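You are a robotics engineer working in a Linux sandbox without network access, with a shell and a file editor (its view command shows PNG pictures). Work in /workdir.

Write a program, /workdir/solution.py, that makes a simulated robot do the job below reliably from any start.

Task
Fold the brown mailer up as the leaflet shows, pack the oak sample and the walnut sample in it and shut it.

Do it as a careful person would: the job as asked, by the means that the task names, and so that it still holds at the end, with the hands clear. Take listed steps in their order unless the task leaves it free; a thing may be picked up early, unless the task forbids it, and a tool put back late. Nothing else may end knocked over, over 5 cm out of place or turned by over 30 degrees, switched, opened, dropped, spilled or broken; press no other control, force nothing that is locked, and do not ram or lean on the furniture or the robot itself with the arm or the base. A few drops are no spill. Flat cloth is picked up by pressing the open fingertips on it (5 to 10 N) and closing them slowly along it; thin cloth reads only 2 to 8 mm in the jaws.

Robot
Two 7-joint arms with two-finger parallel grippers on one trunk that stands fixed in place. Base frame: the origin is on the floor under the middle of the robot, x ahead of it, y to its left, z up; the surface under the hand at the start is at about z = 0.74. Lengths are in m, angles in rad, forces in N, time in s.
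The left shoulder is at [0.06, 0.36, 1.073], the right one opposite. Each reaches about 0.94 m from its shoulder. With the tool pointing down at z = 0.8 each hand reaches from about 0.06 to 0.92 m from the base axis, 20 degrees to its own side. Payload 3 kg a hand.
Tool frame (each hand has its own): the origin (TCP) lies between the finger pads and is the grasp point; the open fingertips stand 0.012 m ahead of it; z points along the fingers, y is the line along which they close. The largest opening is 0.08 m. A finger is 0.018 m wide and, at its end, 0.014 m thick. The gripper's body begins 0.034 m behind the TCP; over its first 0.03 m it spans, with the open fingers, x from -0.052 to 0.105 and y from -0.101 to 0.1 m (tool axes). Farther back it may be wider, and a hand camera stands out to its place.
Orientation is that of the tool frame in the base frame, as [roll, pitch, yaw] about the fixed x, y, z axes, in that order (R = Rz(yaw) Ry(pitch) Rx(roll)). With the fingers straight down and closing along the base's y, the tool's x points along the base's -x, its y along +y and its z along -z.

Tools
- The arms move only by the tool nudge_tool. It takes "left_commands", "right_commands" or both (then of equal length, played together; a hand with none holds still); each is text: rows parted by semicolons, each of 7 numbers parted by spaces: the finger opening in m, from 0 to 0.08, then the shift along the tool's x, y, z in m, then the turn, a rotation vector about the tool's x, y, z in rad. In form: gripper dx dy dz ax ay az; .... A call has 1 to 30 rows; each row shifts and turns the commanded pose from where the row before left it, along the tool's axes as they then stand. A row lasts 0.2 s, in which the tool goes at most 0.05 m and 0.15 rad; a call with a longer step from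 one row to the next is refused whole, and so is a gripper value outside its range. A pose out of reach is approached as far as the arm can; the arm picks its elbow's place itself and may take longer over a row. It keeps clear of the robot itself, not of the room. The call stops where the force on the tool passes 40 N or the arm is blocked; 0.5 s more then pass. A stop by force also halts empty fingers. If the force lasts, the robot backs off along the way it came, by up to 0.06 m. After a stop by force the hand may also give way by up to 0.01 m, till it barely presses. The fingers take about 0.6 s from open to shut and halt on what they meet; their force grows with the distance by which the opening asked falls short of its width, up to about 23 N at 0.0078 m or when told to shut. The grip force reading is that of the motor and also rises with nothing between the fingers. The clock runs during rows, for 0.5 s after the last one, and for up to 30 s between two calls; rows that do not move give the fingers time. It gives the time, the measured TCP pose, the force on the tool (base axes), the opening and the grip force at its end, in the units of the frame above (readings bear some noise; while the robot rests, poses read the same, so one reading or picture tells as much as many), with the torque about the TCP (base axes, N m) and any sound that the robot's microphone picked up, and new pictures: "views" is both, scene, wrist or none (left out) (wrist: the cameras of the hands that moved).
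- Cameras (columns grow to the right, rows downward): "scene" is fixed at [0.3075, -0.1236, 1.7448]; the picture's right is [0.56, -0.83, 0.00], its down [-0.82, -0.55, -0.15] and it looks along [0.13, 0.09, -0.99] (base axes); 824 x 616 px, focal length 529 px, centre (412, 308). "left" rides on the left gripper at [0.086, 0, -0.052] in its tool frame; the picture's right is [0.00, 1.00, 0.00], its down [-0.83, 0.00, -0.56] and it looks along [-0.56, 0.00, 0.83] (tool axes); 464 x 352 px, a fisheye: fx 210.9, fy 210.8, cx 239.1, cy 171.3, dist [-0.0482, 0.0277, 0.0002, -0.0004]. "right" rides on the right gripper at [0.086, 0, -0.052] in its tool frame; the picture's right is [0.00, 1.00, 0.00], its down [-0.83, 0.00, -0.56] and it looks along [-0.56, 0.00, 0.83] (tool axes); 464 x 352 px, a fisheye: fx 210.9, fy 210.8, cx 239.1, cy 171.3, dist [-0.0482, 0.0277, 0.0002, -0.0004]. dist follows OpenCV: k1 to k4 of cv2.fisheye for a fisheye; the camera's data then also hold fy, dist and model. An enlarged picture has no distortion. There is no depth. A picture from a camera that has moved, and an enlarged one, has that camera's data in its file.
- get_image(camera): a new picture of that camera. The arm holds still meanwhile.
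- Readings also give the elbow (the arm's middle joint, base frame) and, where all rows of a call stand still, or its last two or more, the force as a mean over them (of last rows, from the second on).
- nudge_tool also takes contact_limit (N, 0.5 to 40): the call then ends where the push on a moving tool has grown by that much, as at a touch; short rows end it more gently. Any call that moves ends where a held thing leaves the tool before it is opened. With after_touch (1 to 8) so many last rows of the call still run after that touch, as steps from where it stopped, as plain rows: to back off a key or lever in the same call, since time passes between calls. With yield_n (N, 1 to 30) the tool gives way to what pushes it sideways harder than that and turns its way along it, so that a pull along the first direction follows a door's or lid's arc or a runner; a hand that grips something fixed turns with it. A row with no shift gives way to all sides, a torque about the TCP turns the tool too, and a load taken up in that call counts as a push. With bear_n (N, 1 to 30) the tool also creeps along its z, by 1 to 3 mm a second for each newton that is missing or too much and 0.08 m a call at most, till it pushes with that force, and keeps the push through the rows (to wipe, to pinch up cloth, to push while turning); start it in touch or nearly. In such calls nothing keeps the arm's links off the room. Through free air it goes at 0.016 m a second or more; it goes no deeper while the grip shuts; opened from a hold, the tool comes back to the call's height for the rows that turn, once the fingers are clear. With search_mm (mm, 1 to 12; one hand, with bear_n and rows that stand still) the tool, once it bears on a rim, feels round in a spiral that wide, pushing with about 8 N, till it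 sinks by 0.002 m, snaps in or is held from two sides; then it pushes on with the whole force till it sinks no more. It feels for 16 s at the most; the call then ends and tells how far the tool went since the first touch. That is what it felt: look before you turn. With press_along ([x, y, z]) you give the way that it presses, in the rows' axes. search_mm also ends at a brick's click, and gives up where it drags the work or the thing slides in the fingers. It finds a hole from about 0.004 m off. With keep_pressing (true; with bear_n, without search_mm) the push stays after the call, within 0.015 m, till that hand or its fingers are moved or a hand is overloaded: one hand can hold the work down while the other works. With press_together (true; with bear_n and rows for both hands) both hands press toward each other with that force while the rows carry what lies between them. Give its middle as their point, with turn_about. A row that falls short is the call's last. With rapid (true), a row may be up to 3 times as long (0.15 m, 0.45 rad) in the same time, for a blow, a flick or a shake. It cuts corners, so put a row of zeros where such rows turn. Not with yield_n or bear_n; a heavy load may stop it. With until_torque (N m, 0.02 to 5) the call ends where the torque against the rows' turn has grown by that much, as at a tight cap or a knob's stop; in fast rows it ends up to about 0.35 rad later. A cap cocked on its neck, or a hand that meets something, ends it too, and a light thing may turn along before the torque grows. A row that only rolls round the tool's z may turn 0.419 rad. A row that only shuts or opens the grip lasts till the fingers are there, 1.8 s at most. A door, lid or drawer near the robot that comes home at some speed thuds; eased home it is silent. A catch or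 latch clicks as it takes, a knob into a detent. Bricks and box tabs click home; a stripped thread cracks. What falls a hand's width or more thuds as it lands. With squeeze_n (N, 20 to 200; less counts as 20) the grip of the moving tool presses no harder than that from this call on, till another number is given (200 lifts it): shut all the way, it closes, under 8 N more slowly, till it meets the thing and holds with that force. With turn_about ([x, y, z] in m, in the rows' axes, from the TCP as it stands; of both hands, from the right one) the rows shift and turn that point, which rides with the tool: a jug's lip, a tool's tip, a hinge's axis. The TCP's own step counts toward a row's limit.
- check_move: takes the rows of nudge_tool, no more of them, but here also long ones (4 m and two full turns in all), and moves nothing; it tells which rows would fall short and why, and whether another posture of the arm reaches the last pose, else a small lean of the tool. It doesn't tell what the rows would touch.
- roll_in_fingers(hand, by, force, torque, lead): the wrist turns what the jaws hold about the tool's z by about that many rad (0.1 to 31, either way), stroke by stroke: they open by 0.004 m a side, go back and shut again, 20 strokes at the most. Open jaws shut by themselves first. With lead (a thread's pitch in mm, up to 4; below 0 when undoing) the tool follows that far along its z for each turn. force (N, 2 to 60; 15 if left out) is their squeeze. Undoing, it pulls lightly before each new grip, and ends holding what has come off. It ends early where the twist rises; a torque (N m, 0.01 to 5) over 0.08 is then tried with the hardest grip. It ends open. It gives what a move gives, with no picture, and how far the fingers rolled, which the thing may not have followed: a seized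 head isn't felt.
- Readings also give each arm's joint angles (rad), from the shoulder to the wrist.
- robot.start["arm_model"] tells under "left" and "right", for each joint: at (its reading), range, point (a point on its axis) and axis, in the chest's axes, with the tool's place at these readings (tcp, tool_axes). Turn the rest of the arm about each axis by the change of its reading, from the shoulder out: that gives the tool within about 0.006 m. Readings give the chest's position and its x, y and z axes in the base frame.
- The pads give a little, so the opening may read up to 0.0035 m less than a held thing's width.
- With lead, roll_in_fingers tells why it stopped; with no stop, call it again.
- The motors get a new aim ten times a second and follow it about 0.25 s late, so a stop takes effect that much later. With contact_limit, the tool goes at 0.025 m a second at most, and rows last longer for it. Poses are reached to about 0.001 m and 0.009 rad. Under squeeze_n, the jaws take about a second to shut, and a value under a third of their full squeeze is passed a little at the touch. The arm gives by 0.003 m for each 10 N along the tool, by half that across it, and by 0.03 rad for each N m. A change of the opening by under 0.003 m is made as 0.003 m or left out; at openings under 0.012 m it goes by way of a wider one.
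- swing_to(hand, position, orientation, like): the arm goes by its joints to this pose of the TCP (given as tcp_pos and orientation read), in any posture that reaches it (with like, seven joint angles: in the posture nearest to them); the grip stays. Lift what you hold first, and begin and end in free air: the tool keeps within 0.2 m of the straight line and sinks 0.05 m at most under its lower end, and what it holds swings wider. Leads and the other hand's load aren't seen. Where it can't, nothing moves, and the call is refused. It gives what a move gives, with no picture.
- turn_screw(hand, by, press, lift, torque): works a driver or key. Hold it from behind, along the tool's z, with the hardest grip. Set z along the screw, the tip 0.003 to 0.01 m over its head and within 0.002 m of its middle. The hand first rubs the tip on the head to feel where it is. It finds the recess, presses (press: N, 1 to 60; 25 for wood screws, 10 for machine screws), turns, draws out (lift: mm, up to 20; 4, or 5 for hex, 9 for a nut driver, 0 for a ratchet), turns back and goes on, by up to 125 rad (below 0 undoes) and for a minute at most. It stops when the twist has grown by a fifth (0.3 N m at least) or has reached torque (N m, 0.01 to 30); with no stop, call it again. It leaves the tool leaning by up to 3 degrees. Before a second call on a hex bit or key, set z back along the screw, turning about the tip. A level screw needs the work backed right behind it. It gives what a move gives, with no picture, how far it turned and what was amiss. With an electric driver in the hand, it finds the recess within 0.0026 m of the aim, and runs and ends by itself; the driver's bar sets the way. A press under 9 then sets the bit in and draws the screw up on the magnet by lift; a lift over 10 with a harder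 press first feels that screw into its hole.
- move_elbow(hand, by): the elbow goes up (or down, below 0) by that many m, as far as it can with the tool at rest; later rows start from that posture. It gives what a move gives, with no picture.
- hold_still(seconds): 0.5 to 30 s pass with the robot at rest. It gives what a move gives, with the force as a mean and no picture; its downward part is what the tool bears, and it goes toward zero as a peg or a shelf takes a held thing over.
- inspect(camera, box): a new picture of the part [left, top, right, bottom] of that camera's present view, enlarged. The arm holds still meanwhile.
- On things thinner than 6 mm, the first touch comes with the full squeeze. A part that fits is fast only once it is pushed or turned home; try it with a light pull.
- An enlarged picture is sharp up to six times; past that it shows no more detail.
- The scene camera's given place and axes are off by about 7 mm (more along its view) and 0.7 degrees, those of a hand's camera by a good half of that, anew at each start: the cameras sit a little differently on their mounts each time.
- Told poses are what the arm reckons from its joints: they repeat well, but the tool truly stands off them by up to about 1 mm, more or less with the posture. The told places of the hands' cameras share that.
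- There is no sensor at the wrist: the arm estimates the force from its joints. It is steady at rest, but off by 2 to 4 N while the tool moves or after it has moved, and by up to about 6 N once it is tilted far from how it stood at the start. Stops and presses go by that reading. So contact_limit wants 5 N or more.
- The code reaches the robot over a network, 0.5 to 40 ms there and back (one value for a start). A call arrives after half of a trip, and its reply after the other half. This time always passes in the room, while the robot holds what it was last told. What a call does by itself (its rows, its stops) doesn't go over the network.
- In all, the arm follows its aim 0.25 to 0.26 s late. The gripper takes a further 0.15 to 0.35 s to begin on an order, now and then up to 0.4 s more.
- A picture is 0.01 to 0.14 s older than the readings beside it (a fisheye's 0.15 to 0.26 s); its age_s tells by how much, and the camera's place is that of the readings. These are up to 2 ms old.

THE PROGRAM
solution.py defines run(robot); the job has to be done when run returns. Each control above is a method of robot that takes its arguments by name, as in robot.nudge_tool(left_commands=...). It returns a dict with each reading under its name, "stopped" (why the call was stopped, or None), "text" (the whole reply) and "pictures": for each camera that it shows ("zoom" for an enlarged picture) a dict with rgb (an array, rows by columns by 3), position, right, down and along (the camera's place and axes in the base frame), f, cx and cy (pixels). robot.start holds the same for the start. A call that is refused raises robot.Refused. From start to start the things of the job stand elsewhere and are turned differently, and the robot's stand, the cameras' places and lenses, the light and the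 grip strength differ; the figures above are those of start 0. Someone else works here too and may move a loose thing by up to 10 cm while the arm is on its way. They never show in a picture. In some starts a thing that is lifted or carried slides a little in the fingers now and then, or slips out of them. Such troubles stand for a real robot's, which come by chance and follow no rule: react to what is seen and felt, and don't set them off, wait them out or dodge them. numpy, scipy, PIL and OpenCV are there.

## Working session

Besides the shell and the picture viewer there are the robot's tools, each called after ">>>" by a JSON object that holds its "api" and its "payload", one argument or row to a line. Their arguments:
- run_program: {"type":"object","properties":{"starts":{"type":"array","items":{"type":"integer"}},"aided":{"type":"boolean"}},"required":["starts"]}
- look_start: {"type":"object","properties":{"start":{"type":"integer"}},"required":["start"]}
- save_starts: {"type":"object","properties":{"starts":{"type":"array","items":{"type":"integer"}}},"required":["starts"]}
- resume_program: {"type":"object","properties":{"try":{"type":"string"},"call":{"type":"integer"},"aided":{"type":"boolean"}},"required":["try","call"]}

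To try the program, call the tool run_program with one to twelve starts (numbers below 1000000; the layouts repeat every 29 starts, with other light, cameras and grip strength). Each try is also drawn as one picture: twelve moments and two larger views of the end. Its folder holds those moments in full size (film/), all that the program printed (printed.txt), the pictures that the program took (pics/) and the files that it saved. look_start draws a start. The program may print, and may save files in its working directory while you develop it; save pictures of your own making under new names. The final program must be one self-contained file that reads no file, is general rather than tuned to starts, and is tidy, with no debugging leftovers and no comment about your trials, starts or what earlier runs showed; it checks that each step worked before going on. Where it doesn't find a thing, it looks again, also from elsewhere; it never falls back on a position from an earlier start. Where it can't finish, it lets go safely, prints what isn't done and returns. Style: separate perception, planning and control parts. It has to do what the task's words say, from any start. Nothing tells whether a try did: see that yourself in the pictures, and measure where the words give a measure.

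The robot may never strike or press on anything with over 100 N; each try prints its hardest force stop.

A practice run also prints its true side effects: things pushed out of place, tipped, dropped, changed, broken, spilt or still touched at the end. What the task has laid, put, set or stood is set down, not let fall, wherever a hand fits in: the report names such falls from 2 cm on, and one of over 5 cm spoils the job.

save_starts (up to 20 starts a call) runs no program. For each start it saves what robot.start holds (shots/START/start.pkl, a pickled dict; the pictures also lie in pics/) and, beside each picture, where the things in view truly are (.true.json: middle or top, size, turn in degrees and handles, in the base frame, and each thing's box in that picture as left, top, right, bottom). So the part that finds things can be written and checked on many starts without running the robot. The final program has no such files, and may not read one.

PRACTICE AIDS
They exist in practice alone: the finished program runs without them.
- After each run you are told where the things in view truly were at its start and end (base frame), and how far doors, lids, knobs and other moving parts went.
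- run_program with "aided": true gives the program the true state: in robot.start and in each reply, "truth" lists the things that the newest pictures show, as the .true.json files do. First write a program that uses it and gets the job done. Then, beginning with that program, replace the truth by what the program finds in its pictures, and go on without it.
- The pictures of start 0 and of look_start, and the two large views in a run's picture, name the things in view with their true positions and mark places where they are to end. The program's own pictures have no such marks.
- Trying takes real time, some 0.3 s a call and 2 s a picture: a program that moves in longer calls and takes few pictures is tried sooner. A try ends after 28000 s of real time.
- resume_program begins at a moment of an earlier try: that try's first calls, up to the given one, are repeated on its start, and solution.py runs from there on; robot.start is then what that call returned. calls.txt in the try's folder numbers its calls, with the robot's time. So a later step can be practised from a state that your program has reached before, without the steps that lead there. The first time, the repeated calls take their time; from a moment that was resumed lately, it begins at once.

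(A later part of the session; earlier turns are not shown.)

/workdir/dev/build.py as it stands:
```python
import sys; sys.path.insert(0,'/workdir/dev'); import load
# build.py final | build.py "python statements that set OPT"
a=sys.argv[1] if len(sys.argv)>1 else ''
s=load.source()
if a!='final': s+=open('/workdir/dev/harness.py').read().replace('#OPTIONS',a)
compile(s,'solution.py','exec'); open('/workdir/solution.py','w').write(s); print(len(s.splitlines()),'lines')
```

>>> {"api": "resume_program", "payload": {
  "try": "095_start3",
  "call": 276,
  "aided": true
}}

```text
start 3: the program ran to its end; ended at 864 s after 234 calls; force stops 1, the hardest at 40 N; side effects: walnut sample was dropped, not set down; walnut sample was let fall 6 cm into its place; picture: runs/096_start3/film.png
truly, at the start (base frame, m): brown mailer middle [0.575, 0.148, 0.741], turned -173.0 degrees; oak sample middle [0.776, -0.162, 0.748], turned 53.0 degrees; brown mailer inside top [0.575, 0.144, 0.743], turned -173.0 degrees; walnut sample middle [0.799, 0.01, 0.748], turned 55.0 degrees; brown mailer right front ear middle [0.45, 0.218, 0.741], turned to -0.0 degrees (shut 90.0, open 0.0); brown mailer front wall middle [0.564, 0.234, 0.741], turned to 0.0 degrees (shut 90.0, open 0.0); brown mailer tuck flap middle [0.607, -0.105, 0.741], turned to -0.0 degrees (shut 90.0, open 0.0); brown mailer right outer wall middle [0.452, 0.132, 0.741], turned to -0.0 degrees (shut 90.0, open 0.0); brown mailer right wall top middle [0.418, 0.128, 0.741], turned to 0.0 degrees (shut 90.0, open 0.0); brown mailer right lid wing middle [0.493, -0.037, 0.741], turned to 0.0 degrees (shut 90.0, open 0.0); brown mailer lid middle [0.596, -0.023, 0.741], turned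 to -0.0 degrees (shut 90.0, open 0.0); brown mailer left front ear middle [0.678, 0.247, 0.741], turned to -0.0 degrees (shut 90.0, open 0.0); brown mailer right inner wall middle [0.385, 0.124, 0.741], turned to 0.0 degrees (shut 90.0, open 0.0); brown mailer left lid wing middle [0.7, -0.011, 0.741], turned to 0.0 degrees (shut 90.0, open 0.0); brown mailer left outer wall middle [0.698, 0.163, 0.741], turned to -0.0 degrees (shut 90.0, open 0.0); brown mailer right back ear middle [0.472, 0.048, 0.741], turned to 0.0 degrees (shut 90.0, open 0.0)
truly, at the end (base frame, m): mailer leaflet middle [0.768, 0.482, 0.873], turned -42.0 degrees; brown mailer right wall top middle [0.538, 0.078, 0.803], turned to 80.2 degrees (shut 90.0, open 0.0); brown mailer right lid wing middle [0.538, 0.086, 0.778], turned to 89.5 degrees (shut 90.0, open 0.0); brown mailer right outer wall middle [0.538, 0.074, 0.772], turned to 89.6 degrees (shut 90.0, open 0.0); brown mailer right inner wall middle [0.538, 0.081, 0.774], turned to 99.0 degrees (shut 90.0, open 0.0); brown mailer left wall top middle [0.528, 0.258, 0.803], turned to 80.6 degrees (shut 90.0, open 0.0); brown mailer lid middle [0.533, 0.168, 0.8], turned to 91.4 degrees (shut 90.0, open 0.0); brown mailer left lid wing middle [0.529, 0.249, 0.778], turned to 90.9 degrees (shut 90.0, open 0.0); brown mailer left outer wall middle [0.528, 0.261, 0.772], turned to 89.6 degrees (shut 90.0, open 0.0); brown mailer left inner wall middle [0.528, 0.254, 0.774], turned to 98.7 degrees (shut 90.0, open 0.0); brown mailer front wall middle [0.476, 0.165, 0.772], turned to 89.3 degrees (shut 90.0, open 0.0); brown mailer tuck flap middle [0.479, 0.165, 0.771], turned to 88.2 degrees (shut 90.0, open 0.0); brown mailer back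 wall middle [0.589, 0.171, 0.772], turned to 91.1 degrees (shut 90.0, open 0.0)
truly, parts that move: brown mailer right front ear turns from 90 (shut) to 0 (open) degrees: -0 at the start, -13.9 to 146 on the way, 89.5 at the end; brown mailer front wall turns from 90 (shut) to 0 (open) degrees: 0 at the start, 0 to 141.6 on the way, 89.3 at the end; brown mailer tuck flap turns from 90 (shut) to 0 (open) degrees: -0 at the start, -20 to 117.2 on the way, 88.2 at the end; brown mailer right outer wall turns from 90 (shut) to 0 (open) degrees: -0 at the start, -0.1 to 90.4 on the way, 89.6 at the end; brown mailer right wall top turns from 90 (shut) to 0 (open) degrees: 0 at the start, -0.5 to 93 on the way, 80.2 at the end; brown mailer right lid wing turns from 90 (shut) to 0 (open) degrees: 0 at the start, -0.4 to 150.8 on the way, 89.5 at the end; brown mailer lid turns from 90 (shut) to 0 (open) degrees: -0 at the start, -0 to 91.4 on the way, 91.4 at the end; brown mailer left front ear turns from 90 (shut) to 0 (open) degrees: -0 at the start, -13.9 to 144.6 on the way, 89.5 at the end
   sample 281 False sup 0.09 wal [-170.8   33.8] -28.0
   follow 287 True sup 0.97 err [-2.4 -1.  -0.3] 0.2
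   sample 301 False sup 0.38 wal [-153.1  -17.6] -38.0
   sample 301 False sup 0.21 wal [-174.   359.4] 44.5
   sample 301 False sup 0.28 wal [-209.6  151.2] -42.0
   sample 301 False sup 0.28 wal [-43.6 339.4] 7.4
   sample 306 False sup 0.26 wal [-201.9  208.9] 43.6
   sample 306 False sup 0.05 wal [-165.5  424.4] 27.6
   sample 306 False sup 0.36 wal [ -6.2 -31.3] -3.1
   sample 306 False sup 0.37 wal [-43.2 339.8] 7.9
   DROP at [ 37.4 -24.9  84. ]
Could not pack the first sample: dropped
   sample 395 False sup 0.06 wal [147.8 253.1] -40.5
   sample 395 False sup 0.36 wal [270.8 156.9] 43.5
   sample 395 False sup 0.00 wal [158. 424.] 37.0
   sample 395 False sup 0.32 wal [ 30.1 439. ] 41.7
pack the first sample n399 t658 real1013 True at [518.5 258.2 271. ] err [-0.7 -1.6 -0.3] 0.4 | bw=90 fw=90 lbe=90 lfe=90 liw=99 low=90 lwt=80 lid=12 rbe=90 rfe=90 riw=99 row=90 rwt=80
   samples oak [424.7 250.    8. ] 52 wal [37.1 -2.2 11. ] 2
pack the second sample n433 t698 real1052 True at [518.9 257.3 271. ] err [-0.1 -1.4 -0.3] 0.6 | bw=90 fw=90 lbe=90 lfe=90 liw=99 low=90 lwt=80 lid=12 rbe=90 rfe=90 riw=99 row=90 rwt=80
   samples oak [-31.5   7.7  11. ] -1 wal [36.3 -2.5 11. ] 2
fold the right wing n467 t764 real1159 True at [537.2 167.7 272. ] err [ 0.3  0.5 -0.3] -0.2 | bw=89 fw=90 lbe=90 lfe=90 liw=99 low=90 lwt=80 lid=10 rbe=90 rfe=90 riw=99 row=90 rwt=80 rw=90
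fold the left wing n487 t810 real1237 True at [536.4 169.5 272.6] err [-0.6  0.3 -0.3] 0.6 | bw=89 fw=90 lbe=90 lfe=90 liw=99 low=90 lwt=81 lw=91 lid=10 rbe=90 rfe=90 riw=99 row=90 rwt=80 rw=90
shut the lid n510 t864 real1310 True at [532.5 167.4 273.4] err [ 0.6 -0.6 -0.3] 0.3 | bw=91 fw=89 lbe=90 lfe=90 liw=99 low=90 lwt=81 lw=91 lid=91 rbe=90 rfe=90 riw=99 row=90 rwt=80 rw=90 tf=88
   samples oak [-33.2   7.5  11. ] -0 wal [36.3 -2.6 11. ] 4
The samples are packed and the mailer is shut.
```

```bash
cd /workdir && python3 dev/build.py "OPT.update(verbose=0)"
```

```text
2070 lines
```

>>> {"api": "run_program", "payload": {
  "starts": [0,1,5,6,7,8,9,10,11,13,14,15],
  "aided": true
}}

```text
start 0: the program ran to its end; ended at 740 s after 406 calls; force stops 0; side effects: none; picture: runs/097_start0/film.png
truly, at the start (base frame, m): brown mailer middle [0.397, 0.05, 0.741], turned -93.0 degrees; oak sample middle [0.394, -0.258, 0.748], turned 83.0 degrees; brown mailer inside top [0.401, 0.05, 0.743], turned -93.0 degrees; walnut sample middle [0.621, -0.184, 0.748], turned -27.0 degrees; brown mailer left lid wing middle [0.576, 0.144, 0.741], turned to 0.0 degrees (shut 90.0, open 0.0); brown mailer left back ear middle [0.49, 0.159, 0.741], turned to 0.0 degrees (shut 90.0, open 0.0); brown mailer lid middle [0.569, 0.039, 0.741], turned to -0.0 degrees (shut 90.0, open 0.0); brown mailer back wall middle [0.484, 0.045, 0.741], turned to -0.0 degrees (shut 90.0, open 0.0); brown mailer tuck flap middle [0.651, 0.034, 0.741], turned to -0.0 degrees (shut 90.0, open 0.0); brown mailer left outer wall middle [0.405, 0.174, 0.741], turned to -0.0 degrees (shut 90.0, open 0.0); brown mailer left wall top middle [0.407, 0.207, 0.741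], turned to 0.0 degrees (shut 90.0, open 0.0); brown mailer left inner wall middle [0.409, 0.241, 0.741], turned to 0.0 degrees (shut 90.0, open 0.0); end bracket middle [0.525, -0.438, 0.757], turned 5.0 degrees; brown mailer right lid wing middle [0.564, -0.065, 0.741], turned to 0.0 degrees (shut 90.0, open 0.0); brown mailer right back ear middle [0.476, -0.07, 0.741], turned to 0.0 degrees (shut 90.0, open 0.0); brown mailer left front ear middle [0.319, 0.17, 0.741], turned to -0.0 degrees (shut 90.0, open 0.0)
truly, at the end (base frame, m): brown mailer right wall top middle [0.521, -0.051, 0.803], turned to 80.5 degrees (shut 90.0, open 0.0); brown mailer right lid wing middle [0.522, -0.043, 0.778], turned to 89.8 degrees (shut 90.0, open 0.0); brown mailer right outer wall middle [0.521, -0.054, 0.772], turned to 89.6 degrees (shut 90.0, open 0.0); brown mailer right inner wall middle [0.521, -0.047, 0.774], turned to 98.7 degrees (shut 90.0, open 0.0); brown mailer left wall top middle [0.53, 0.129, 0.803], turned to 80.5 degrees (shut 90.0, open 0.0); brown mailer lid middle [0.526, 0.039, 0.8], turned to 91.3 degrees (shut 90.0, open 0.0); brown mailer left outer wall middle [0.53, 0.133, 0.772], turned to 89.6 degrees (shut 90.0, open 0.0); brown mailer left inner wall middle [0.53, 0.126, 0.774], turned to 98.8 degrees (shut 90.0, open 0.0); brown mailer front wall middle [0.469, 0.042, 0.772], turned to 89.3 degrees (shut 90.0, open 0.0); knurled screw middle [0.718, 0.443, 0.764], turned 90.0 degrees; mailer leaflet middle [0.861, 0.013, 0.873], turned -87.0 degrees; brown mailer back wall middle [0.582, 0.037, 0.772], turned to 91.1 degrees (shut 90.0, open 0.0); screw stand middle [0.718, 0.473, 0.753], turned -90.0 degrees; knurled screw middle [0.718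, 0.503, 0.764], turned 90.0 degrees; red sanding drum middle [0.543, 0.443, 0.75], turned 90.0 degrees; green polishing drum middle [0.628, 0.483, 0.749], turned 90.0 degrees
truly, parts that move: brown mailer left lid wing turns from 90 (shut) to 0 (open) degrees: 0 at the start, -0.2 to 149.5 on the way, 89 at the end; brown mailer left back ear turns from 90 (shut) to 0 (open) degrees: 0 at the start, -15 to 142.7 on the way, 89.5 at the end; brown mailer lid turns from 90 (shut) to 0 (open) degrees: -0 at the start, -0 to 91.3 on the way, 91.3 at the end; brown mailer back wall turns from 90 (shut) to 0 (open) degrees: -0 at the start, -0 to 143.3 on the way, 91.1 at the end; brown mailer tuck flap turns from 90 (shut) to 0 (open) degrees: -0 at the start, -18.5 to 117.3 on the way, 88.2 at the end; brown mailer left outer wall turns from 90 (shut) to 0 (open) degrees: -0 at the start, -0 to 90.2 on the way, 89.6 at the end; brown mailer left wall top turns from 90 (shut) to 0 (open) degrees: 0 at the start, -0.3 to 99 on the way, 80.5 at the end; brown mailer left inner wall turns from 90 (shut) to 0 (open) degrees: 0 at the start, 0 to 102.6 on the way, 98.8 at the end
.9, -256.4,   82.6]), array([ 620.7, -183.3,  152.9])]
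make room on the bench n67 t80 real104 True at [398.2  50.5 266.6] err [-0.6  0.8 -0.3] 0.0 | 
lay the blank in place n83 t105 real137 True at [391.   97.2 270.8] err [-0.5  1.  -0.3] 0.1 | 
fold the front wall n104 t150 real229 True at [393.1  96.7 272. ] err [-1.3  1.  -0.3] 0.1 | fw=82
raise the tuck flap's edge n121 t180 real282 True at [395.   94.7 272.8] err [-0.7  1.8 -0.3] 0.0 | fw=82 tf=17
fold the back wall n147 t247 real440 True at [394.9  95.  272.5] err [-1.3  1.  -0.3] 0.1 | bw=85 fw=81 lid=13 tf=2
fold the right ears n182 t322 real588 True at [518.6  38.4 268.5] err [-0.2  0.4 -0.3] 0.2 | bw=75 fw=83 lid=11 rbe=84 rfe=83 tf=2
fold the left ears n202 t372 real676 True at [519.3  39.4 268.3] err [-1.5  1.3 -0.3] 0.1 | bw=76 fw=83 lbe=84 lfe=84 lid=11 rbe=84 rfe=83 tf=2
   note 230 heard: click, click
roll the right wall in n240 t447 real889 True at [520.   36.9 269.1] err [-0.1 -0.6 -0.3] -0.1 | bw=88 fw=89 lbe=84 lfe=84 lid=9 rbe=90 rfe=90 riw=99 row=90 rwt=80
   note 264 heard: click, click
roll the left wall in n274 t511 real1095 True at [526.8  41.  266.4] err [-1.1  1.1 -0.3] -0.2 | bw=88 fw=89 lbe=90 lfe=90 liw=99 low=90 lwt=80 lid=9 rbe=90 rfe=90 riw=99 row=90 rwt=80
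   sample 279 False sup 0.31 wal [ 41.7 472.9] 11.2
pack the first sample n309 t553 real1152 True at [525.4  40.5 266.5] err [-0.5 -0.2 -0.3] -0.2 | bw=89 fw=89 lbe=90 lfe=90 liw=99 low=90 lwt=80 lid=9 rbe=90 rfe=90 riw=99 row=90 rwt=80
   samples oak [ 306.  -112.8    8. ] 87 wal [-29.9   5.8  11. ] -0
pack the second sample n344 t593 real1205 True at [525.6  40.4 266.5] err [-0.5 -0.1 -0.3] -0.2 | bw=89 fw=89 lbe=90 lfe=90 liw=99 low=90 lwt=80 lid=9 rbe=90 rfe=90 riw=99 row=90 rwt=80
   samples oak [30.3  3.3 11. ] -0 wal [-30.    5.6  11. ] -0
fold the right wing n364 t639 real1307 True at [527.   41.5 266.5] err [-1.5  0.2 -0.3] -0.2 | bw=90 fw=90 lbe=90 lfe=90 liw=99 low=90 lwt=80 lid=9 rbe=90 rfe=90 riw=99 row=90 rwt=80 rw=90
fold the left wing n384 t686 real1448 True at [528.1  41.2 266.5] err [-1.3  0.7 -0.3] -0.1 | bw=90 fw=90 lbe=90 lfe=90 liw=99 low=90 lwt=80 lw=89 lid=9 rbe=90 rfe=90 riw=99 row=90 rwt=80 rw=90
shut the lid n406 t740 real1571 True at [525.9  40.  267.3] err [-0.7  0.3 -0.3] 0.1 | bw=91 fw=89 lbe=90 lfe=90 liw=99 low=90 lwt=80 lw=89 lid=91 rbe=90 rfe=90 riw=99 row=90 rwt=80 rw=90 tf=88
   samples oak [30.9  2.5 11. ] -0 wal [-30.3   5.6  11. ] -1
The samples are packed and the mailer is shut.

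start 1: the program ran to its end; ended at 748 s after 404 calls; force stops 0; side effects: none; picture: runs/097_start1/film.png
truly, at the start (base frame, m): brown mailer middle [0.459, 0.042, 0.741], turned -97.0 degrees; oak sample middle [0.474, -0.322, 0.748], turned 7.0 degrees; brown mailer inside top [0.463, 0.041, 0.743], turned -97.0 degrees; walnut sample middle [0.594, -0.222, 0.748], turned -96.0 degrees; end bracket middle [0.525, -0.438, 0.757], turned 5.0 degrees; brown mailer left lid wing middle [0.644, 0.124, 0.741], turned to 0.0 degrees (shut 90.0, open 0.0); mailer leaflet middle [0.867, -0.019, 0.873], turned -88.0 degrees; chain link middle [0.413, -0.525, 0.757], turned 0.0 degrees; brown mailer left back ear middle [0.559, 0.145, 0.741], turned to 0.0 degrees (shut 90.0, open 0.0); brown mailer lid middle [0.631, 0.02, 0.741], turned to -0.0 degrees (shut 90.0, open 0.0); brown mailer tuck flap middle [0.712, 0.01, 0.741], turned to -0.0 degrees (shut 90.0, open 0.0); brown mailer back wall middle [0.546, 0.031, 0.741], turned to -0.0 degrees (shut 90.0, open 0.0); brown mailer left outer wall middle [0.475, 0.165, 0.741], turned to -0.0 degrees (shut 90.0, open 0.0); brown mailer left wall top middle [0.479, 0.199, 0.741], turned to 0.0 degrees (shut 90.0, open 0.0); chain link middle [0.408, -0.62, 0.757], turned -6.0 degrees; brown mailer left inner wall middle [0.483, 0.232, 0.741], turned to 0.0 degrees (shut 90.0, open 0.0)
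truly, at the end (base frame, m): brown mailer right wall top middle [0.519, -0.051, 0.803], turned to 80.0 degrees (shut 90.0, open 0.0); brown mailer right outer wall middle [0.519, -0.055, 0.772], turned to 89.6 degrees (shut 90.0, open 0.0); brown mailer right inner wall middle [0.52, -0.048, 0.774], turned to 99.2 degrees (shut 90.0, open 0.0); brown mailer left wall top middle [0.526, 0.129, 0.803], turned to 82.7 degrees (shut 90.0, open 0.0); brown mailer lid middle [0.523, 0.039, 0.8], turned to 91.2 degrees (shut 90.0, open 0.0); brown mailer left lid wing middle [0.526, 0.121, 0.778], turned to 89.0 degrees (shut 90.0, open 0.0); brown mailer left outer wall middle [0.526, 0.132, 0.772], turned to 89.6 degrees (shut 90.0, open 0.0); brown mailer left inner wall middle [0.526, 0.125, 0.773], turned to 96.5 degrees (shut 90.0, open 0.0); brown mailer front wall middle [0.466, 0.041, 0.772], turned to 89.2 degrees (shut 90.0, open 0.0); knurled screw middle [0.718, 0.443, 0.764], turned 90.0 degrees; brown mailer back wall middle [0.578, 0.037, 0.772], turned to 91.2 degrees (shut 90.0, open 0.0); mailer leaflet middle [0.867, -0.019, 0.873], turned -88.0 degrees; screw stand middle [0.718, 0.473, 0.753], turned -90.0 degrees; knurled screw middle [0.718, 0.503, 0.764], turned 90.0 degrees; red sanding drum middle [0.543, 0.443, 0.75], turned 90.0 degrees; green polishing drum middle [0.628, 0.483, 0.749], turned 90.0 degrees
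truly, parts that move: brown mailer left lid wing turns from 90 (shut) to 0 (open) degrees: 0 at the start, 0 to 150 on the way, 89 at the end; brown mailer left back ear turns from 90 (shut) to 0 (open) degrees: 0 at the start, -17.8 to 143.4 on the way, 89.5 at the end; brown mailer lid turns from 90 (shut) to 0 (open) degrees: -0 at the start, -0 to 91.2 on the way, 91.2 at the end; brown mailer tuck flap turns from 90 (shut) to 0 (open) degrees: -0 at the start, -17.9 to 115.5 on the way, 88.4 at the end; brown mailer back wall turns from 90 (shut) to 0 (open) degrees: -0 at the start, -0 to 144.1 on the way, 91.2 at the end; brown mailer left outer wall turns from 90 (shut) to 0 (open) degrees: -0 at the start, -0 to 90.4 on the way, 89.6 at the end; brown mailer left wall top turns from 90 (shut) to 0 (open) degrees: 0 at the start, -0.3 to 99.2 on the way, 82.7 at the end; brown mailer left inner wall turns from 90 (shut) to 0 (open) degrees: 0 at the start, 0 to 109.8 on the way, 96.5 at the end
nch n66 t86 real108 True at [459.9  41.  262.9] err [ 0.7  0.1 -0.1] -0.0 | 
lay the blank in place n82 t112 real142 True at [405.5  98.7 272.9] err [ 0.5  1.  -0.1] -0.0 | 
fold the front wall n103 t156 real237 True at [406.2  99.1 273.9] err [-0.1  0.1 -0.1] 0.1 | fw=84
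   follow 109 True sup 0.90 err [-3.   1.  -0.1] -0.2
raise the tuck flap's edge n120 t184 real287 True at [409.1  99.6 273.9] err [ 0.4  1.2 -0.1] -0.1 | fw=84 tf=17
fold the back wall n145 t250 real446 True at [408.2 100.1 273.8] err [ 0.1  0.3 -0.1] -0.1 | bw=85 fw=84 lbe=-6 lid=10 rbe=-6 tf=2
fold the right ears n180 t324 real587 True at [520.7  38.2 268.3] err [ 0.6  0.7 -0.1] 0.1 | bw=78 fw=83 lbe=-6 lid=9 rbe=84 rfe=85 tf=2
fold the left ears n200 t374 real667 True at [520.8  38.1 268. ] err [ 0.1  0.8 -0.1] -0.2 | bw=78 fw=82 lbe=84 lfe=86 lid=9 rbe=84 rfe=85 tf=2
   note 228 heard: click, click
roll the right wall in n238 t448 real896 True at [520.3  36.9 268. ] err [ 0.2 -0.6 -0.1] -0.2 | bw=88 fw=89 lbe=84 lfe=86 lid=7 rbe=90 rfe=90 riw=99 row=90 rwt=80 tf=2
   note 262 heard: click, click
roll the left wall in n272 t514 real1096 True at [522.   39.1 266.9] err [-0.1 -0.  -0.1] 0.0 | bw=88 fw=89 lbe=90 lfe=90 liw=97 low=90 lwt=83 lid=6 rbe=90 rfe=90 riw=99 row=90 rwt=80
   sample 277 False sup 0.27 wal [ 54.4 478.3] -11.4
pack the first sample n307 t559 real1158 True at [521.4  39.2 266.9] err [-0.2 -0.8 -0.1] 0.0 | bw=89 fw=89 lbe=90 lfe=90 liw=97 low=90 lwt=83 lid=6 rbe=90 rfe=90 riw=99 row=90 rwt=80
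   samples oak [363.3 -27.7   7.8] 10 wal [-28.9   2.1  10.8] 0
pack the second sample n342 t598 real1213 True at [521.4  38.9 266.9] err [ 0.2 -0.8 -0.1] 0.1 | bw=89 fw=89 lbe=90 lfe=90 liw=97 low=90 lwt=83 lid=6 rbe=90 rfe=90 riw=99 row=90 rwt=80
   samples oak [29.6  6.2 10.8] -1 wal [-29.3   2.   10.8] 0
fold the right wing n362 t645 real1316 True at [522.3  38.5 267.2] err [ 0.6 -0.6 -0.1] 0.3 | bw=90 fw=90 lbe=90 lfe=90 liw=97 low=90 lwt=83 lid=7 rbe=90 rfe=90 riw=99 row=90 rwt=80 rw=89
fold the left wing n382 t694 real1455 True at [523.3  39.  267.3] err [-0.1  0.9 -0.1] 0.1 | bw=90 fw=90 lbe=90 lfe=90 liw=96 low=90 lwt=83 lw=89 lid=7 rbe=90 rfe=90 riw=99 row=90 rwt=80 rw=89
shut the lid n404 t748 real1576 True at [522.7  38.8 268. ] err [ 0.2  0.  -0.1] 0.2 | bw=91 fw=89 lbe=90 lfe=90 liw=96 low=90 lwt=83 lw=89 lid=91 rbe=90 rfe=90 riw=99 row=90 rwt=80 rw=89 tf=88
   samples oak [29.6  5.3 10.8] -1 wal [-30.3   1.3  10.8] -0
The samples are packed and the mailer is shut.

start 5: the program ran to its end; ended at 858 s after 519 calls; force stops 0; side effects: none; picture: runs/097_start5/film.png
truly, at the start (base frame, m): brown mailer middle [0.5, 0.191, 0.741], turned -91.0 degrees; oak sample middle [0.518, -0.194, 0.748], turned -164.0 degrees; brown mailer inside top [0.504, 0.191, 0.743], turned -91.0 degrees; walnut sample middle [0.715, -0.066, 0.748], turned 160.0 degrees; brown mailer left outer wall middle [0.501, 0.315, 0.741], turned to -0.0 degrees (shut 90.0, open 0.0); brown mailer left wall top middle [0.502, 0.349, 0.741], turned to 0.0 degrees (shut 90.0, open 0.0); brown mailer left front ear middle [0.416, 0.307, 0.741], turned to -0.0 degrees (shut 90.0, open 0.0); brown mailer left inner wall middle [0.502, 0.382, 0.741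], turned to 0.0 degrees (shut 90.0, open 0.0); brown mailer left back ear middle [0.587, 0.305, 0.741], turned to 0.0 degrees (shut 90.0, open 0.0); brown mailer front wall middle [0.414, 0.192, 0.741], turned to 0.0 degrees (shut 90.0, open 0.0); end bracket middle [0.625, -0.288, 0.757], turned 5.0 degrees; brown mailer back wall middle [0.587, 0.19, 0.741], turned to -0.0 degrees (shut 90.0, open 0.0); chain link middle [0.513, -0.375, 0.757], turned 0.0 degrees; brown mailer left lid wing middle [0.674, 0.294, 0.741], turned to 0.0 degrees (shut 90.0, open 0.0); brown mailer right inner wall middle [0.498, 0.0, 0.741], turned to 0.0 degrees (shut 90.0, open 0.0); brown mailer lid middle [0.673, 0.189, 0.741], turned to -0.0 degrees (shut 90.0, open 0.0)
truly, at the end (base frame, m): brown mailer right wall top middle [0.513, -0.01, 0.803], turned to 81.5 degrees (shut 90.0, open 0.0); brown mailer right lid wing middle [0.514, -0.002, 0.778], turned to 89.8 degrees (shut 90.0, open 0.0); brown mailer right outer wall middle [0.513, -0.013, 0.772], turned to 89.6 degrees (shut 90.0, open 0.0); brown mailer right inner wall middle [0.513, -0.006, 0.774], turned to 97.8 degrees (shut 90.0, open 0.0); brown mailer left wall top middle [0.517, 0.171, 0.803], turned to 80.4 degrees (shut 90.0, open 0.0); brown mailer lid middle [0.515, 0.081, 0.8], turned to 91.2 degrees (shut 90.0, open 0.0); brown mailer left lid wing middle [0.517, 0.162, 0.778], turned to 90.2 degrees (shut 90.0, open 0.0); brown mailer left outer wall middle [0.517, 0.174, 0.772], turned to 89.6 degrees (shut 90.0, open 0.0); brown mailer left inner wall middle [0.517, 0.167, 0.774], turned to 98.8 degrees (shut 90.0, open 0.0); brown mailer front wall middle [0.458, 0.082, 0.772], turned to 89.2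 degrees (shut 90.0, open 0.0); brown mailer tuck flap middle [0.461, 0.082, 0.771], turned to 88.3 degrees (shut 90.0, open 0.0); brown mailer back wall middle [0.571, 0.079, 0.772], turned to 91.2 degrees (shut 90.0, open 0.0); mailer leaflet middle [0.951, 0.109, 0.873], turned -89.0 degrees; end bracket middle [0.625, -0.288, 0.757], turned 5.0 degrees; chain link middle [0.513, -0.375, 0.757], turned 0.0 degrees
truly, parts that move: brown mailer left outer wall turns from 90 (shut) to 0 (open) degrees: -0 at the start, -0 to 90.4 on the way, 89.6 at the end; brown mailer left wall top turns from 90 (shut) to 0 (open) degrees: 0 at the start, -0.3 to 99.2 on the way, 80.4 at the end; brown mailer left front ear turns from 90 (shut) to 0 (open) degrees: -0 at the start, -11.5 to 145 on the way, 89.5 at the end; brown mailer left inner wall turns from 90 (shut) to 0 (open) degrees: 0 at the start, 0 to 107.8 on the way, 98.8 at the end; brown mailer left back ear turns from 90 (shut) to 0 (open) degrees: 0 at the start, -17.7 to 144 on the way, 89.5 at the end; brown mailer front wall turns from 90 (shut) to 0 (open) degrees: 0 at the start, 0 to 140.4 on the way, 89.2 at the end; brown mailer back wall turns from 90 (shut) to 0 (open) degrees: -0 at the start, -0 to 144 on the way, 91.2 at the end; brown mailer left lid wing turns from 90 (shut) to 0 (open) degrees: 0 at the start, 0 to 152.1 on the way, 90.2 at the end
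4 rfe=85 tf=2
Could not fold the left ears: the robot refused: it found no way there; nothing moved
fold the left ears n228 t397 real688 True at [523.3  58.6 269.2] err [0.3 0.9 0.3] 0.4 | bw=77 fw=82 lbe=84 lfe=85 lid=7 rbe=84 rfe=85 tf=2
   note 262 heard: click, click
   follow 272 True sup 0.98 err [ 1.  -2.4  0.3] -0.3
   follow 272 True sup 0.98 err [ 1.  -2.4  0.3] -0.3
roll the right wall in n272 t477 real934 True at [518.9  59.  268.7] err [ 1.  -2.4  0.3] -0.3 | bw=88 fw=89 lbe=84 lfe=85 lid=7 rbe=90 rfe=90 riw=98 row=90 rwt=81 tf=2
   note 302 heard: click, click
roll the left wall in n312 t547 real1150 True at [521.   60.9 268.7] err [-0.6 -0.3  0.3] 0.2 | bw=88 fw=89 lbe=90 lfe=90 liw=99 low=90 lwt=80 lid=5 rbe=90 rfe=90 riw=98 row=90 rwt=81 tf=1
   lost 332 stopped in row 4 (right hand): the held thing left the tool; the commanded pose is now the
Could not pack the first sample: stopped in row 4 (right hand): the held thing left the tool; the commanded pose is now the measured one
pack the first sample n373 t615 real1232 True at [519.   62.1 268.5] err [ 0.2 -2.4  0.3] -0.0 | bw=89 fw=89 lbe=90 lfe=90 liw=99 low=90 lwt=80 lid=5 rbe=90 rfe=90 riw=98 row=90 rwt=81 tf=1
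   samples oak [-30.    6.2  10.4] -0 wal [234.7 247.3   7.4] -17
   sample 398 False sup 0.18 oak [160.4 106.8] -3.9
   lost 414 stopped in row 15 (right hand): the held thing left the tool; the commanded pose is now th
Could not pack the second sample: stopped in row 15 (right hand): the held thing left the tool; the commanded pose is now the measured one
pack the second sample n455 t709 real1368 True at [517.1  80.5 268.3] err [ 0.6 -1.6  0.3] 0.2 | bw=89 fw=89 lbe=90 lfe=90 liw=99 low=90 lwt=80 lid=6 rbe=90 rfe=90 riw=98 row=90 rwt=81 tf=1
   samples oak [-34.7   7.9  10.4] 5 wal [28.3  6.7 10.4] 1
fold the right wing n475 t756 real1493 True at [517.6  80.9 268.3] err [-0.2 -1.4  0.3] 0.2 | bw=90 fw=90 lbe=90 lfe=90 liw=99 low=90 lwt=80 lid=7 rbe=90 rfe=90 riw=98 row=90 rwt=82 rw=90 tf=1
fold the left wing n495 t804 real1618 True at [519.7  81.1 268. ] err [0.2 0.  0.3] -0.5 | bw=90 fw=90 lbe=90 lfe=90 liw=99 low=90 lwt=80 lw=90 lid=8 rbe=90 rfe=90 riw=98 row=90 rwt=82 rw=90 tf=1
shut the lid n518 t858 real1706 True at [513.3  80.3 268.9] err [ 0.4 -1.7  0.3] 0.1 | bw=91 fw=89 lbe=90 lfe=90 liw=99 low=90 lwt=80 lw=90 lid=91 rbe=90 rfe=90 riw=98 row=90 rwt=82 rw=90 tf=88
   samples oak [-34.9   7.   10.4] 4 wal [30.2  6.3 10.4] 0
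The samples are packed and the mailer is shut.

start 6: the program ran to its end; ended at 732 s after 396 calls; force stops 0; side effects: none; picture: runs/097_start6/film.png
truly, at the start (base frame, m): brown mailer middle [0.532, 0.086, 0.741], turned -64.0 degrees; oak sample middle [0.425, -0.201, 0.748], turned -39.0 degrees; brown mailer inside top [0.536, 0.088, 0.743], turned -64.0 degrees; walnut sample middle [0.717, -0.251, 0.748], turned 143.0 degrees; end bracket middle [0.575, -0.388, 0.757], turned 5.0 degrees; brown mailer left back ear middle [0.56, 0.227, 0.741], turned to 0.0 degrees (shut 90.0, open 0.0); brown mailer left outer wall middle [0.479, 0.198, 0.741], turned to -0.0 degrees (shut 90.0, open 0.0); brown mailer back wall middle [0.611, 0.124, 0.741], turned to -0.0 degrees (shut 90.0, open 0.0); brown mailer left wall top middle [0.464, 0.228, 0.741], turned to 0.0 degrees (shut 90.0, open 0.0); brown mailer left lid wing middle [0.643, 0.255, 0.741], turned to 0.0 degrees (shut 90.0, open 0.0); brown mailer right inner wall middle [0.615, -0.086, 0.741], turned to 0.0 degrees (shut 90.0, open 0.0); brown mailer left inner wall middle [0.45, 0.258, 0.741], turned to 0.0 degrees (shut 90.0, open 0.0); brown mailer right front ear middle [0.505, -0.055, 0.741], turned to -0.0 degrees (shut 90.0, open 0.0); brown mailer lid middle [0.688, 0.161, 0.741], turned to -0.0 degrees (shut 90.0, open 0.0); brown mailer right wall top middle [0.601, -0.056, 0.741], turned to 0.0 degrees (shut 90.0, open 0.0); chain link middle [0.463, -0.475, 0.757], turned 0.0 degrees
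truly, at the end (base frame, m): brown mailer right wall top middle [0.514, -0.03, 0.803], turned to 80.8 degrees (shut 90.0, open 0.0); brown mailer right lid wing middle [0.515, -0.022, 0.778], turned to 90.1 degrees (shut 90.0, open 0.0); brown mailer right outer wall middle [0.514, -0.033, 0.772], turned to 89.6 degrees (shut 90.0, open 0.0); brown mailer right inner wall middle [0.514, -0.026, 0.774], turned to 98.5 degrees (shut 90.0, open 0.0); brown mailer left wall top middle [0.521, 0.15, 0.803], turned to 80.5 degrees (shut 90.0, open 0.0); brown mailer lid middle [0.518, 0.06, 0.8], turned to 91.2 degrees (shut 90.0, open 0.0); brown mailer left outer wall middle [0.521, 0.154, 0.772], turned to 89.6 degrees (shut 90.0, open 0.0); brown mailer front wall middle [0.461, 0.062, 0.772], turned to 89.2 degrees (shut 90.0, open 0.0); brown mailer tuck flap middle [0.464, 0.062, 0.771], turned to 88.3 degrees (shut 90.0, open 0.0); brown mailer left inner wall middle [0.521, 0.147, 0.774], turned to 98.8 degrees (shut 90.0, open 0.0); brown mailer back wall middle [0.574, 0.058, 0.772], turned to 91.2 degrees (shut 90.0, open 0.0); knurled screw middle [0.768, 0.493, 0.764], turned 90.0 degrees; red sanding drum middle [0.593, 0.493, 0.75], turned 90.0 degrees; mailer leaflet middle [0.903, -0.006, 0.873], turned -96.0 degrees; screw stand middle [0.768, 0.523, 0.753], turned -90.0 degrees; end bracket middle [0.575, -0.388, 0.757], turned 5.0 degrees
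truly, parts that move: brown mailer left back ear turns from 90 (shut) to 0 (open) degrees: 0 at the start, -14.6 to 141.7 on the way, 89.5 at the end; brown mailer left outer wall turns from 90 (shut) to 0 (open) degrees: -0 at the start, -0 to 90.4 on the way, 89.6 at the end; brown mailer back wall turns from 90 (shut) to 0 (open) degrees: -0 at the start, -0 to 143 on the way, 91.2 at the end; brown mailer left wall top turns from 90 (shut) to 0 (open) degrees: 0 at the start, -0.3 to 99.3 on the way, 80.5 at the end; brown mailer left lid wing turns from 90 (shut) to 0 (open) degrees: 0 at the start, -0.2 to 154.2 on the way, 89 at the end; brown mailer right inner wall turns from 90 (shut) to 0 (open) degrees: 0 at the start, 0 to 104.7 on the way, 98.5 at the end; brown mailer left inner wall turns from 90 (shut) to 0 (open) degrees: 0 at the start, 0 to 107.7 on the way, 98.8 at the end; brown mailer right front ear turns from 90 (shut) to 0 (open) degrees: -0 at the start, -13.7 to 144.3 on the way, 89.5 at the end
142.9])]
make room on the bench n45 t55 real70 True at [532.2  85.6 295.7] err [ 0.2 -0.5 -0.2] 0.0 | 
lay the blank in place n61 t85 real110 True at [436.8 101.  273.4] err [ 0.4  0.1 -0.2] 0.1 | 
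fold the front wall n82 t130 real201 True at [438.2 100.7 274.2] err [ 0.3 -0.4 -0.2] 0.2 | fw=83
raise the tuck flap's edge n99 t158 real252 True at [440.5  99.5 274.5] err [ 0.4  1.1 -0.2] -0.1 | fw=83 tf=16
fold the back wall n125 t225 real409 True at [438.7  99.8 274.8] err [-0.   0.4 -0.2] -0.0 | bw=85 fw=83 lid=10 tf=2
fold the right ears n159 t300 real552 True at [519.1  57.6 268.1] err [ 1.4  0.2 -0.2] 0.3 | bw=75 fw=83 lid=9 rbe=82 rfe=84 tf=2
fold the left ears n179 t350 real631 True at [519.6  59.4 267.8] err [-0.4  0.6 -0.2] -0.0 | bw=75 fw=82 lbe=82 lfe=84 lid=9 rbe=82 rfe=84 tf=2
   note 213 heard: click, click
roll the right wall in n223 t431 real866 True at [517.8  58.9 267.7] err [ 0.9 -1.3 -0.2] -0.3 | bw=88 fw=89 lbe=82 lfe=84 lid=7 rbe=90 rfe=90 riw=98 row=90 rwt=81 tf=1
   note 253 heard: click, click
roll the left wall in n263 t503 real1087 True at [521.1  61.5 266.4] err [-0.5  0.1 -0.2] 0.0 | bw=88 fw=89 lbe=90 lfe=90 liw=99 low=90 lwt=80 lid=7 rbe=90 rfe=90 riw=98 row=90 rwt=81
pack the first sample n298 t545 real1141 True at [519.8  60.3 266.3] err [ 0.8 -0.9 -0.2] 0.1 | bw=89 fw=89 lbe=90 lfe=90 liw=99 low=90 lwt=80 lid=7 rbe=90 rfe=90 riw=98 row=90 rwt=81
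   samples oak [-30.2   6.3  10.9] -0 wal [298.  216.7   7.9] -33
   sample 303 False sup 0.22 oak [159.4 180.8] -5.3
   sample 303 True sup 0.59 wal [-9.6 -4.8] -18.1
pack the second sample n333 t584 real1197 True at [519.9  60.  266.4] err [ 0.8 -0.7 -0.2] -0.1 | bw=89 fw=89 lbe=90 lfe=90 liw=99 low=90 lwt=80 lid=7 rbe=90 rfe=90 riw=98 row=90 rwt=81
   samples oak [-30.4   5.2  10.9] -0 wal [30.   1.  10.9] -0
fold the right wing n353 t628 real1301 True at [519.9  60.7 265.9] err [-0.7 -0.8 -0.2] -0.1 | bw=90 fw=89 lbe=90 lfe=90 liw=99 low=90 lwt=80 lid=10 rbe=90 rfe=90 riw=98 row=90 rwt=81 rw=90
fold the left wing n373 t677 real1432 True at [522.1  61.5 266.7] err [-0.5  0.4 -0.2] 0.1 | bw=90 fw=89 lbe=90 lfe=90 liw=99 low=90 lwt=80 lw=88 lid=8 rbe=90 rfe=90 riw=98 row=90 rwt=81 rw=90
shut the lid n396 t732 real1550 True at [517.1  59.9 268. ] err [ 0.3 -0.5 -0.2] 0.1 | bw=91 fw=89 lbe=90 lfe=90 liw=99 low=90 lwt=80 lw=89 lid=91 rbe=90 rfe=90 riw=98 row=90 rwt=81 rw=90 tf=88
   samples oak [-30.3   6.9  10.9] 0 wal [30.9  2.  10.9] 0
The samples are packed and the mailer is shut.

start 7: the program ran to its end; ended at 814 s after 468 calls; force stops 0; side effects: none; picture: runs/097_start7/film.png
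truly, at the start (base frame, m): brown mailer middle [0.451, 0.134, 0.741], turned -9.0 degrees; oak sample middle [0.402, -0.104, 0.748], turned 33.0 degrees; brown mailer inside top [0.452, 0.138, 0.743], turned -9.0 degrees; walnut sample middle [0.722, -0.066, 0.748], turned 156.0 degrees; end bracket middle [0.525, -0.288, 0.757], turned 5.0 degrees; brown mailer lid middle [0.477, 0.305, 0.741], turned to -0.0 degrees (shut 90.0, open 0.0); brown mailer back wall middle [0.464, 0.22, 0.741], turned to -0.0 degrees (shut 90.0, open 0.0); brown mailer right lid wing middle [0.58, 0.29, 0.741], turned to 0.0 degrees (shut 90.0, open 0.0); brown mailer tuck flap middle [0.489, 0.386, 0.741], turned to -0.0 degrees (shut 90.0, open 0.0); chain link middle [0.413, -0.375, 0.757], turned 0.0 degrees; brown mailer left lid wing middle [0.374, 0.321, 0.741], turned to 0.0 degrees (shut 90.0, open 0.0); brown mailer right back ear middle [0.578, 0.202, 0.741], turned to 0.0 degrees (shut 90.0, open 0.0); brown mailer left back ear middle [0.35, 0.236, 0.741], turned to 0.0 degrees (shut 90.0, open 0.0); brown mailer right outer wall middle [0.574, 0.116, 0.741], turned to -0.0 degrees (shut 90.0, open 0.0); brown mailer right front ear middle [0.552, 0.032, 0.741], turned to -0.0 degrees (shut 90.0, open 0.0); brown mailer left outer wall middle [0.329, 0.153, 0.741], turned to -0.0 degrees (shut 90.0, open 0.0)
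truly, at the end (base frame, m): brown mailer right wall top middle [0.532, 0.01, 0.803], turned to 80.6 degrees (shut 90.0, open 0.0); mailer leaflet middle [0.844, 0.226, 0.873], turned -82.0 degrees; brown mailer right lid wing middle [0.533, 0.018, 0.778], turned to 90.1 degrees (shut 90.0, open 0.0); brown mailer right outer wall middle [0.532, 0.007, 0.772], turned to 89.6 degrees (shut 90.0, open 0.0); brown mailer right inner wall middle [0.532, 0.014, 0.774], turned to 98.6 degrees (shut 90.0, open 0.0); brown mailer left wall top middle [0.532, 0.191, 0.803], turned to 80.1 degrees (shut 90.0, open 0.0); brown mailer lid middle [0.532, 0.1, 0.8], turned to 91.4 degrees (shut 90.0, open 0.0); brown mailer front wall middle [0.475, 0.1, 0.772], turned to 89.3 degrees (shut 90.0, open 0.0); brown mailer left outer wall middle [0.532, 0.194, 0.772], turned to 89.6 degrees (shut 90.0, open 0.0); brown mailer left inner wall middle [0.532, 0.187, 0.774], turned to 99.1 degrees (shut 90.0, open 0.0); brown mailer back wall middle [0.588, 0.1, 0.772], turned to 91.1 degrees (shut 90.0, open 0.0); end bracket middle [0.525, -0.288, 0.757], turned 5.0 degrees; knurled screw middle [0.718, 0.593, 0.764], turned 90.0 degrees; chain link middle [0.413, -0.375, 0.757], turned 0.0 degrees
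truly, parts that move: brown mailer lid turns from 90 (shut) to 0 (open) degrees: -0 at the start, -0 to 91.4 on the way, 91.4 at the end; brown mailer back wall turns from 90 (shut) to 0 (open) degrees: -0 at the start, -0 to 144.3 on the way, 91.1 at the end; brown mailer right lid wing turns from 90 (shut) to 0 (open) degrees: 0 at the start, 0 to 152 on the way, 90.1 at the end; brown mailer tuck flap turns from 90 (shut) to 0 (open) degrees: -0 at the start, -16.3 to 114.2 on the way, 88.2 at the end; brown mailer left lid wing turns from 90 (shut) to 0 (open) degrees: 0 at the start, 0 to 151.8 on the way, 90.1 at the end; brown mailer right back ear turns from 90 (shut) to 0 (open) degrees: 0 at the start, -18.4 to 143.2 on the way, 89.5 at the end; brown mailer left back ear turns from 90 (shut) to 0 (open) degrees: 0 at the start, -18.4 to 144 on the way, 89.5 at the end; brown mailer right outer wall turns from 90 (shut) to 0 (open) degrees: -0 at the start, -1.3 to 90.4 on the way, 89.6 at the end
4 False sup 0.00 wal [ 85.9 -52.4] 0.4
Could not make room on the bench: the sample has moved
make room on the bench n105 t118 real157 True at [451.9 134.  351.5] err [ 0.6 -0.   0.2] -0.0 | 
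lay the blank in place n122 t151 real210 True at [394.2  99.4 273.8] err [0.7 1.5 0.2] 0.1 | 
fold the front wall n143 t196 real310 True at [395.6  99.5 274.6] err [-0.1  0.3  0.2] 0.2 | fw=83
raise the tuck flap's edge n160 t223 real361 True at [397.6  98.5 274.8] err [-0.1  1.6  0.2] 0.1 | fw=83 tf=17
fold the back wall n186 t289 real514 True at [396.1  97.7 274.9] err [0.1 1.2 0.2] -0.1 | bw=85 fw=83 lbe=-6 lid=9 rbe=-6 tf=2
fold the right ears n221 t365 real657 True at [535.   97.9 268.8] err [0.9 0.8 0.2] 0.1 | bw=75 fw=82 lbe=-6 lid=7 rbe=84 rfe=87 tf=2
fold the left ears n241 t414 real752 True at [536.9  99.  268.4] err [-0.1  1.4  0.2] 0.0 | bw=75 fw=82 lbe=84 lfe=86 lid=7 rbe=84 rfe=87 tf=2
   note 290 heard: click, click
roll the right wall in n300 t516 real1101 True at [533.7  98.8 268.4] err [ 1.  -1.   0.2] -0.0 | bw=88 fw=89 lbe=84 lfe=86 lid=7 rbe=90 rfe=90 riw=99 row=90 rwt=81 tf=2
   note 326 heard: click, click
roll the left wall in n335 t584 real1291 True at [536.7 102.  268. ] err [-0.7  0.7  0.2] -0.2 | bw=88 fw=89 lbe=90 lfe=90 liw=99 low=90 lwt=80 lid=5 rbe=90 rfe=90 riw=99 row=90 rwt=81
pack the first sample n370 t627 real1359 True at [536.3 100.8 267.9] err [ 0.2 -0.   0.2] -0.1 | bw=89 fw=89 lbe=90 lfe=90 liw=99 low=90 lwt=80 lid=5 rbe=90 rfe=90 riw=99 row=90 rwt=81
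   samples oak [ 332.8 -181.1    7.5] 35 wal [-31.4   4.6  10.5] 0
pack the second sample n405 t666 real1426 True at [536.5 100.9 267.9] err [0.1 0.2 0.2] -0.1 | bw=89 fw=89 lbe=90 lfe=90 liw=99 low=90 lwt=80 lid=6 rbe=90 rfe=90 riw=99 row=90 rwt=81
   samples oak [29.8  3.6 10.5] 0 wal [-31.3   4.3  10.5] 0
fold the right wing n425 t712 real1559 True at [534.1 101.3 267.9] err [ 0.1 -0.5  0.2] 0.0 | bw=90 fw=90 lbe=90 lfe=90 liw=99 low=90 lwt=80 lid=6 rbe=90 rfe=90 riw=99 row=90 rwt=81 rw=90
fold the left wing n445 t759 real1677 True at [537.2 103.7 268.7] err [-1.4  1.5  0.2] 0.3 | bw=90 fw=89 lbe=90 lfe=90 liw=99 low=90 lwt=80 lw=90 lid=7 rbe=90 rfe=90 riw=99 row=90 rwt=81 rw=90
shut the lid n468 t814 real1797 True at [531.7 100.3 270. ] err [-0.2 -0.1  0.2] -0.2 | bw=91 fw=89 lbe=90 lfe=90 liw=99 low=90 lwt=80 lw=90 lid=91 rbe=90 rfe=90 riw=99 row=90 rwt=81 rw=90 tf=88
   samples oak [31.3  4.3 10.5] -1 wal [-30.7   5.3  10.5] -1
The samples are packed and the mailer is shut.

start 8: the program ran to its end; ended at 771 s after 435 calls; force stops 0; side effects: none; picture: runs/097_start8/film.png
truly, at the start (base frame, m): brown mailer middle [0.462, 0.221, 0.741], turned -7.0 degrees; oak sample middle [0.429, -0.012, 0.748], turned 146.0 degrees; brown mailer inside top [0.463, 0.225, 0.743], turned -7.0 degrees; walnut sample middle [0.481, -0.163, 0.748], turned -159.0 degrees; brown mailer back wall middle [0.473, 0.307, 0.741], turned to -0.0 degrees (shut 90.0, open 0.0); brown mailer right back ear middle [0.586, 0.292, 0.741], turned to 0.0 degrees (shut 90.0, open 0.0); brown mailer lid middle [0.483, 0.392, 0.741], turned to -0.0 degrees (shut 90.0, open 0.0); brown mailer right lid wing middle [0.586, 0.38, 0.741], turned to 0.0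 degrees (shut 90.0, open 0.0); brown mailer right outer wall middle [0.585, 0.206, 0.741], turned to -0.0 degrees (shut 90.0, open 0.0); brown mailer right wall top middle [0.619, 0.202, 0.741], turned to 0.0 degrees (shut 90.0, open 0.0); end bracket middle [0.525, -0.288, 0.757], turned 5.0 degrees; brown mailer left back ear middle [0.358, 0.319, 0.741], turned to 0.0 degrees (shut 90.0, open 0.0); brown mailer tuck flap middle [0.492, 0.473, 0.741], turned to -0.0 degrees (shut 90.0, open 0.0); brown mailer right inner wall middle [0.652, 0.198, 0.741], turned to 0.0 degrees (shut 90.0, open 0.0); brown mailer left lid wing middle [0.379, 0.405, 0.741], turned to 0.0 degrees (shut 90.0, open 0.0); brown mailer front wall middle [0.452, 0.134, 0.741], turned to 0.0 degrees (shut 90.0, open 0.0)
truly, at the end (base frame, m): brown mailer right wall top middle [0.522, 0.011, 0.803], turned to 79.8 degrees (shut 90.0, open 0.0); mailer leaflet middle [0.837, 0.173, 0.873], turned -99.0 degrees; brown mailer right lid wing middle [0.523, 0.019, 0.778], turned to 89.0 degrees (shut 90.0, open 0.0); brown mailer right outer wall middle [0.522, 0.008, 0.772], turned to 89.6 degrees (shut 90.0, open 0.0); brown mailer right inner wall middle [0.522, 0.015, 0.774], turned to 99.5 degrees (shut 90.0, open 0.0); brown mailer left wall top middle [0.531, 0.191, 0.803], turned to 80.2 degrees (shut 90.0, open 0.0); brown mailer lid middle [0.527, 0.101, 0.8], turned to 91.0 degrees (shut 90.0, open 0.0); brown mailer left lid wing middle [0.531, 0.183, 0.778], turned to 89.7 degrees (shut 90.0, open 0.0); brown mailer left outer wall middle [0.531, 0.195, 0.772], turned to 89.6 degrees (shut 90.0, open 0.0); brown mailer left inner wall middle [0.53, 0.187, 0.774], turned to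 99.0 degrees (shut 90.0, open 0.0); brown mailer front wall middle [0.47, 0.104, 0.772], turned to 89.2 degrees (shut 90.0, open 0.0); brown mailer back wall middle [0.582, 0.099, 0.772], turned to 91.2 degrees (shut 90.0, open 0.0); end bracket middle [0.525, -0.288, 0.757], turned 5.0 degrees; knurled screw middle [0.718, 0.593, 0.764], turned 90.0 degrees; chain link middle [0.413, -0.375, 0.757], turned 0.0 degrees
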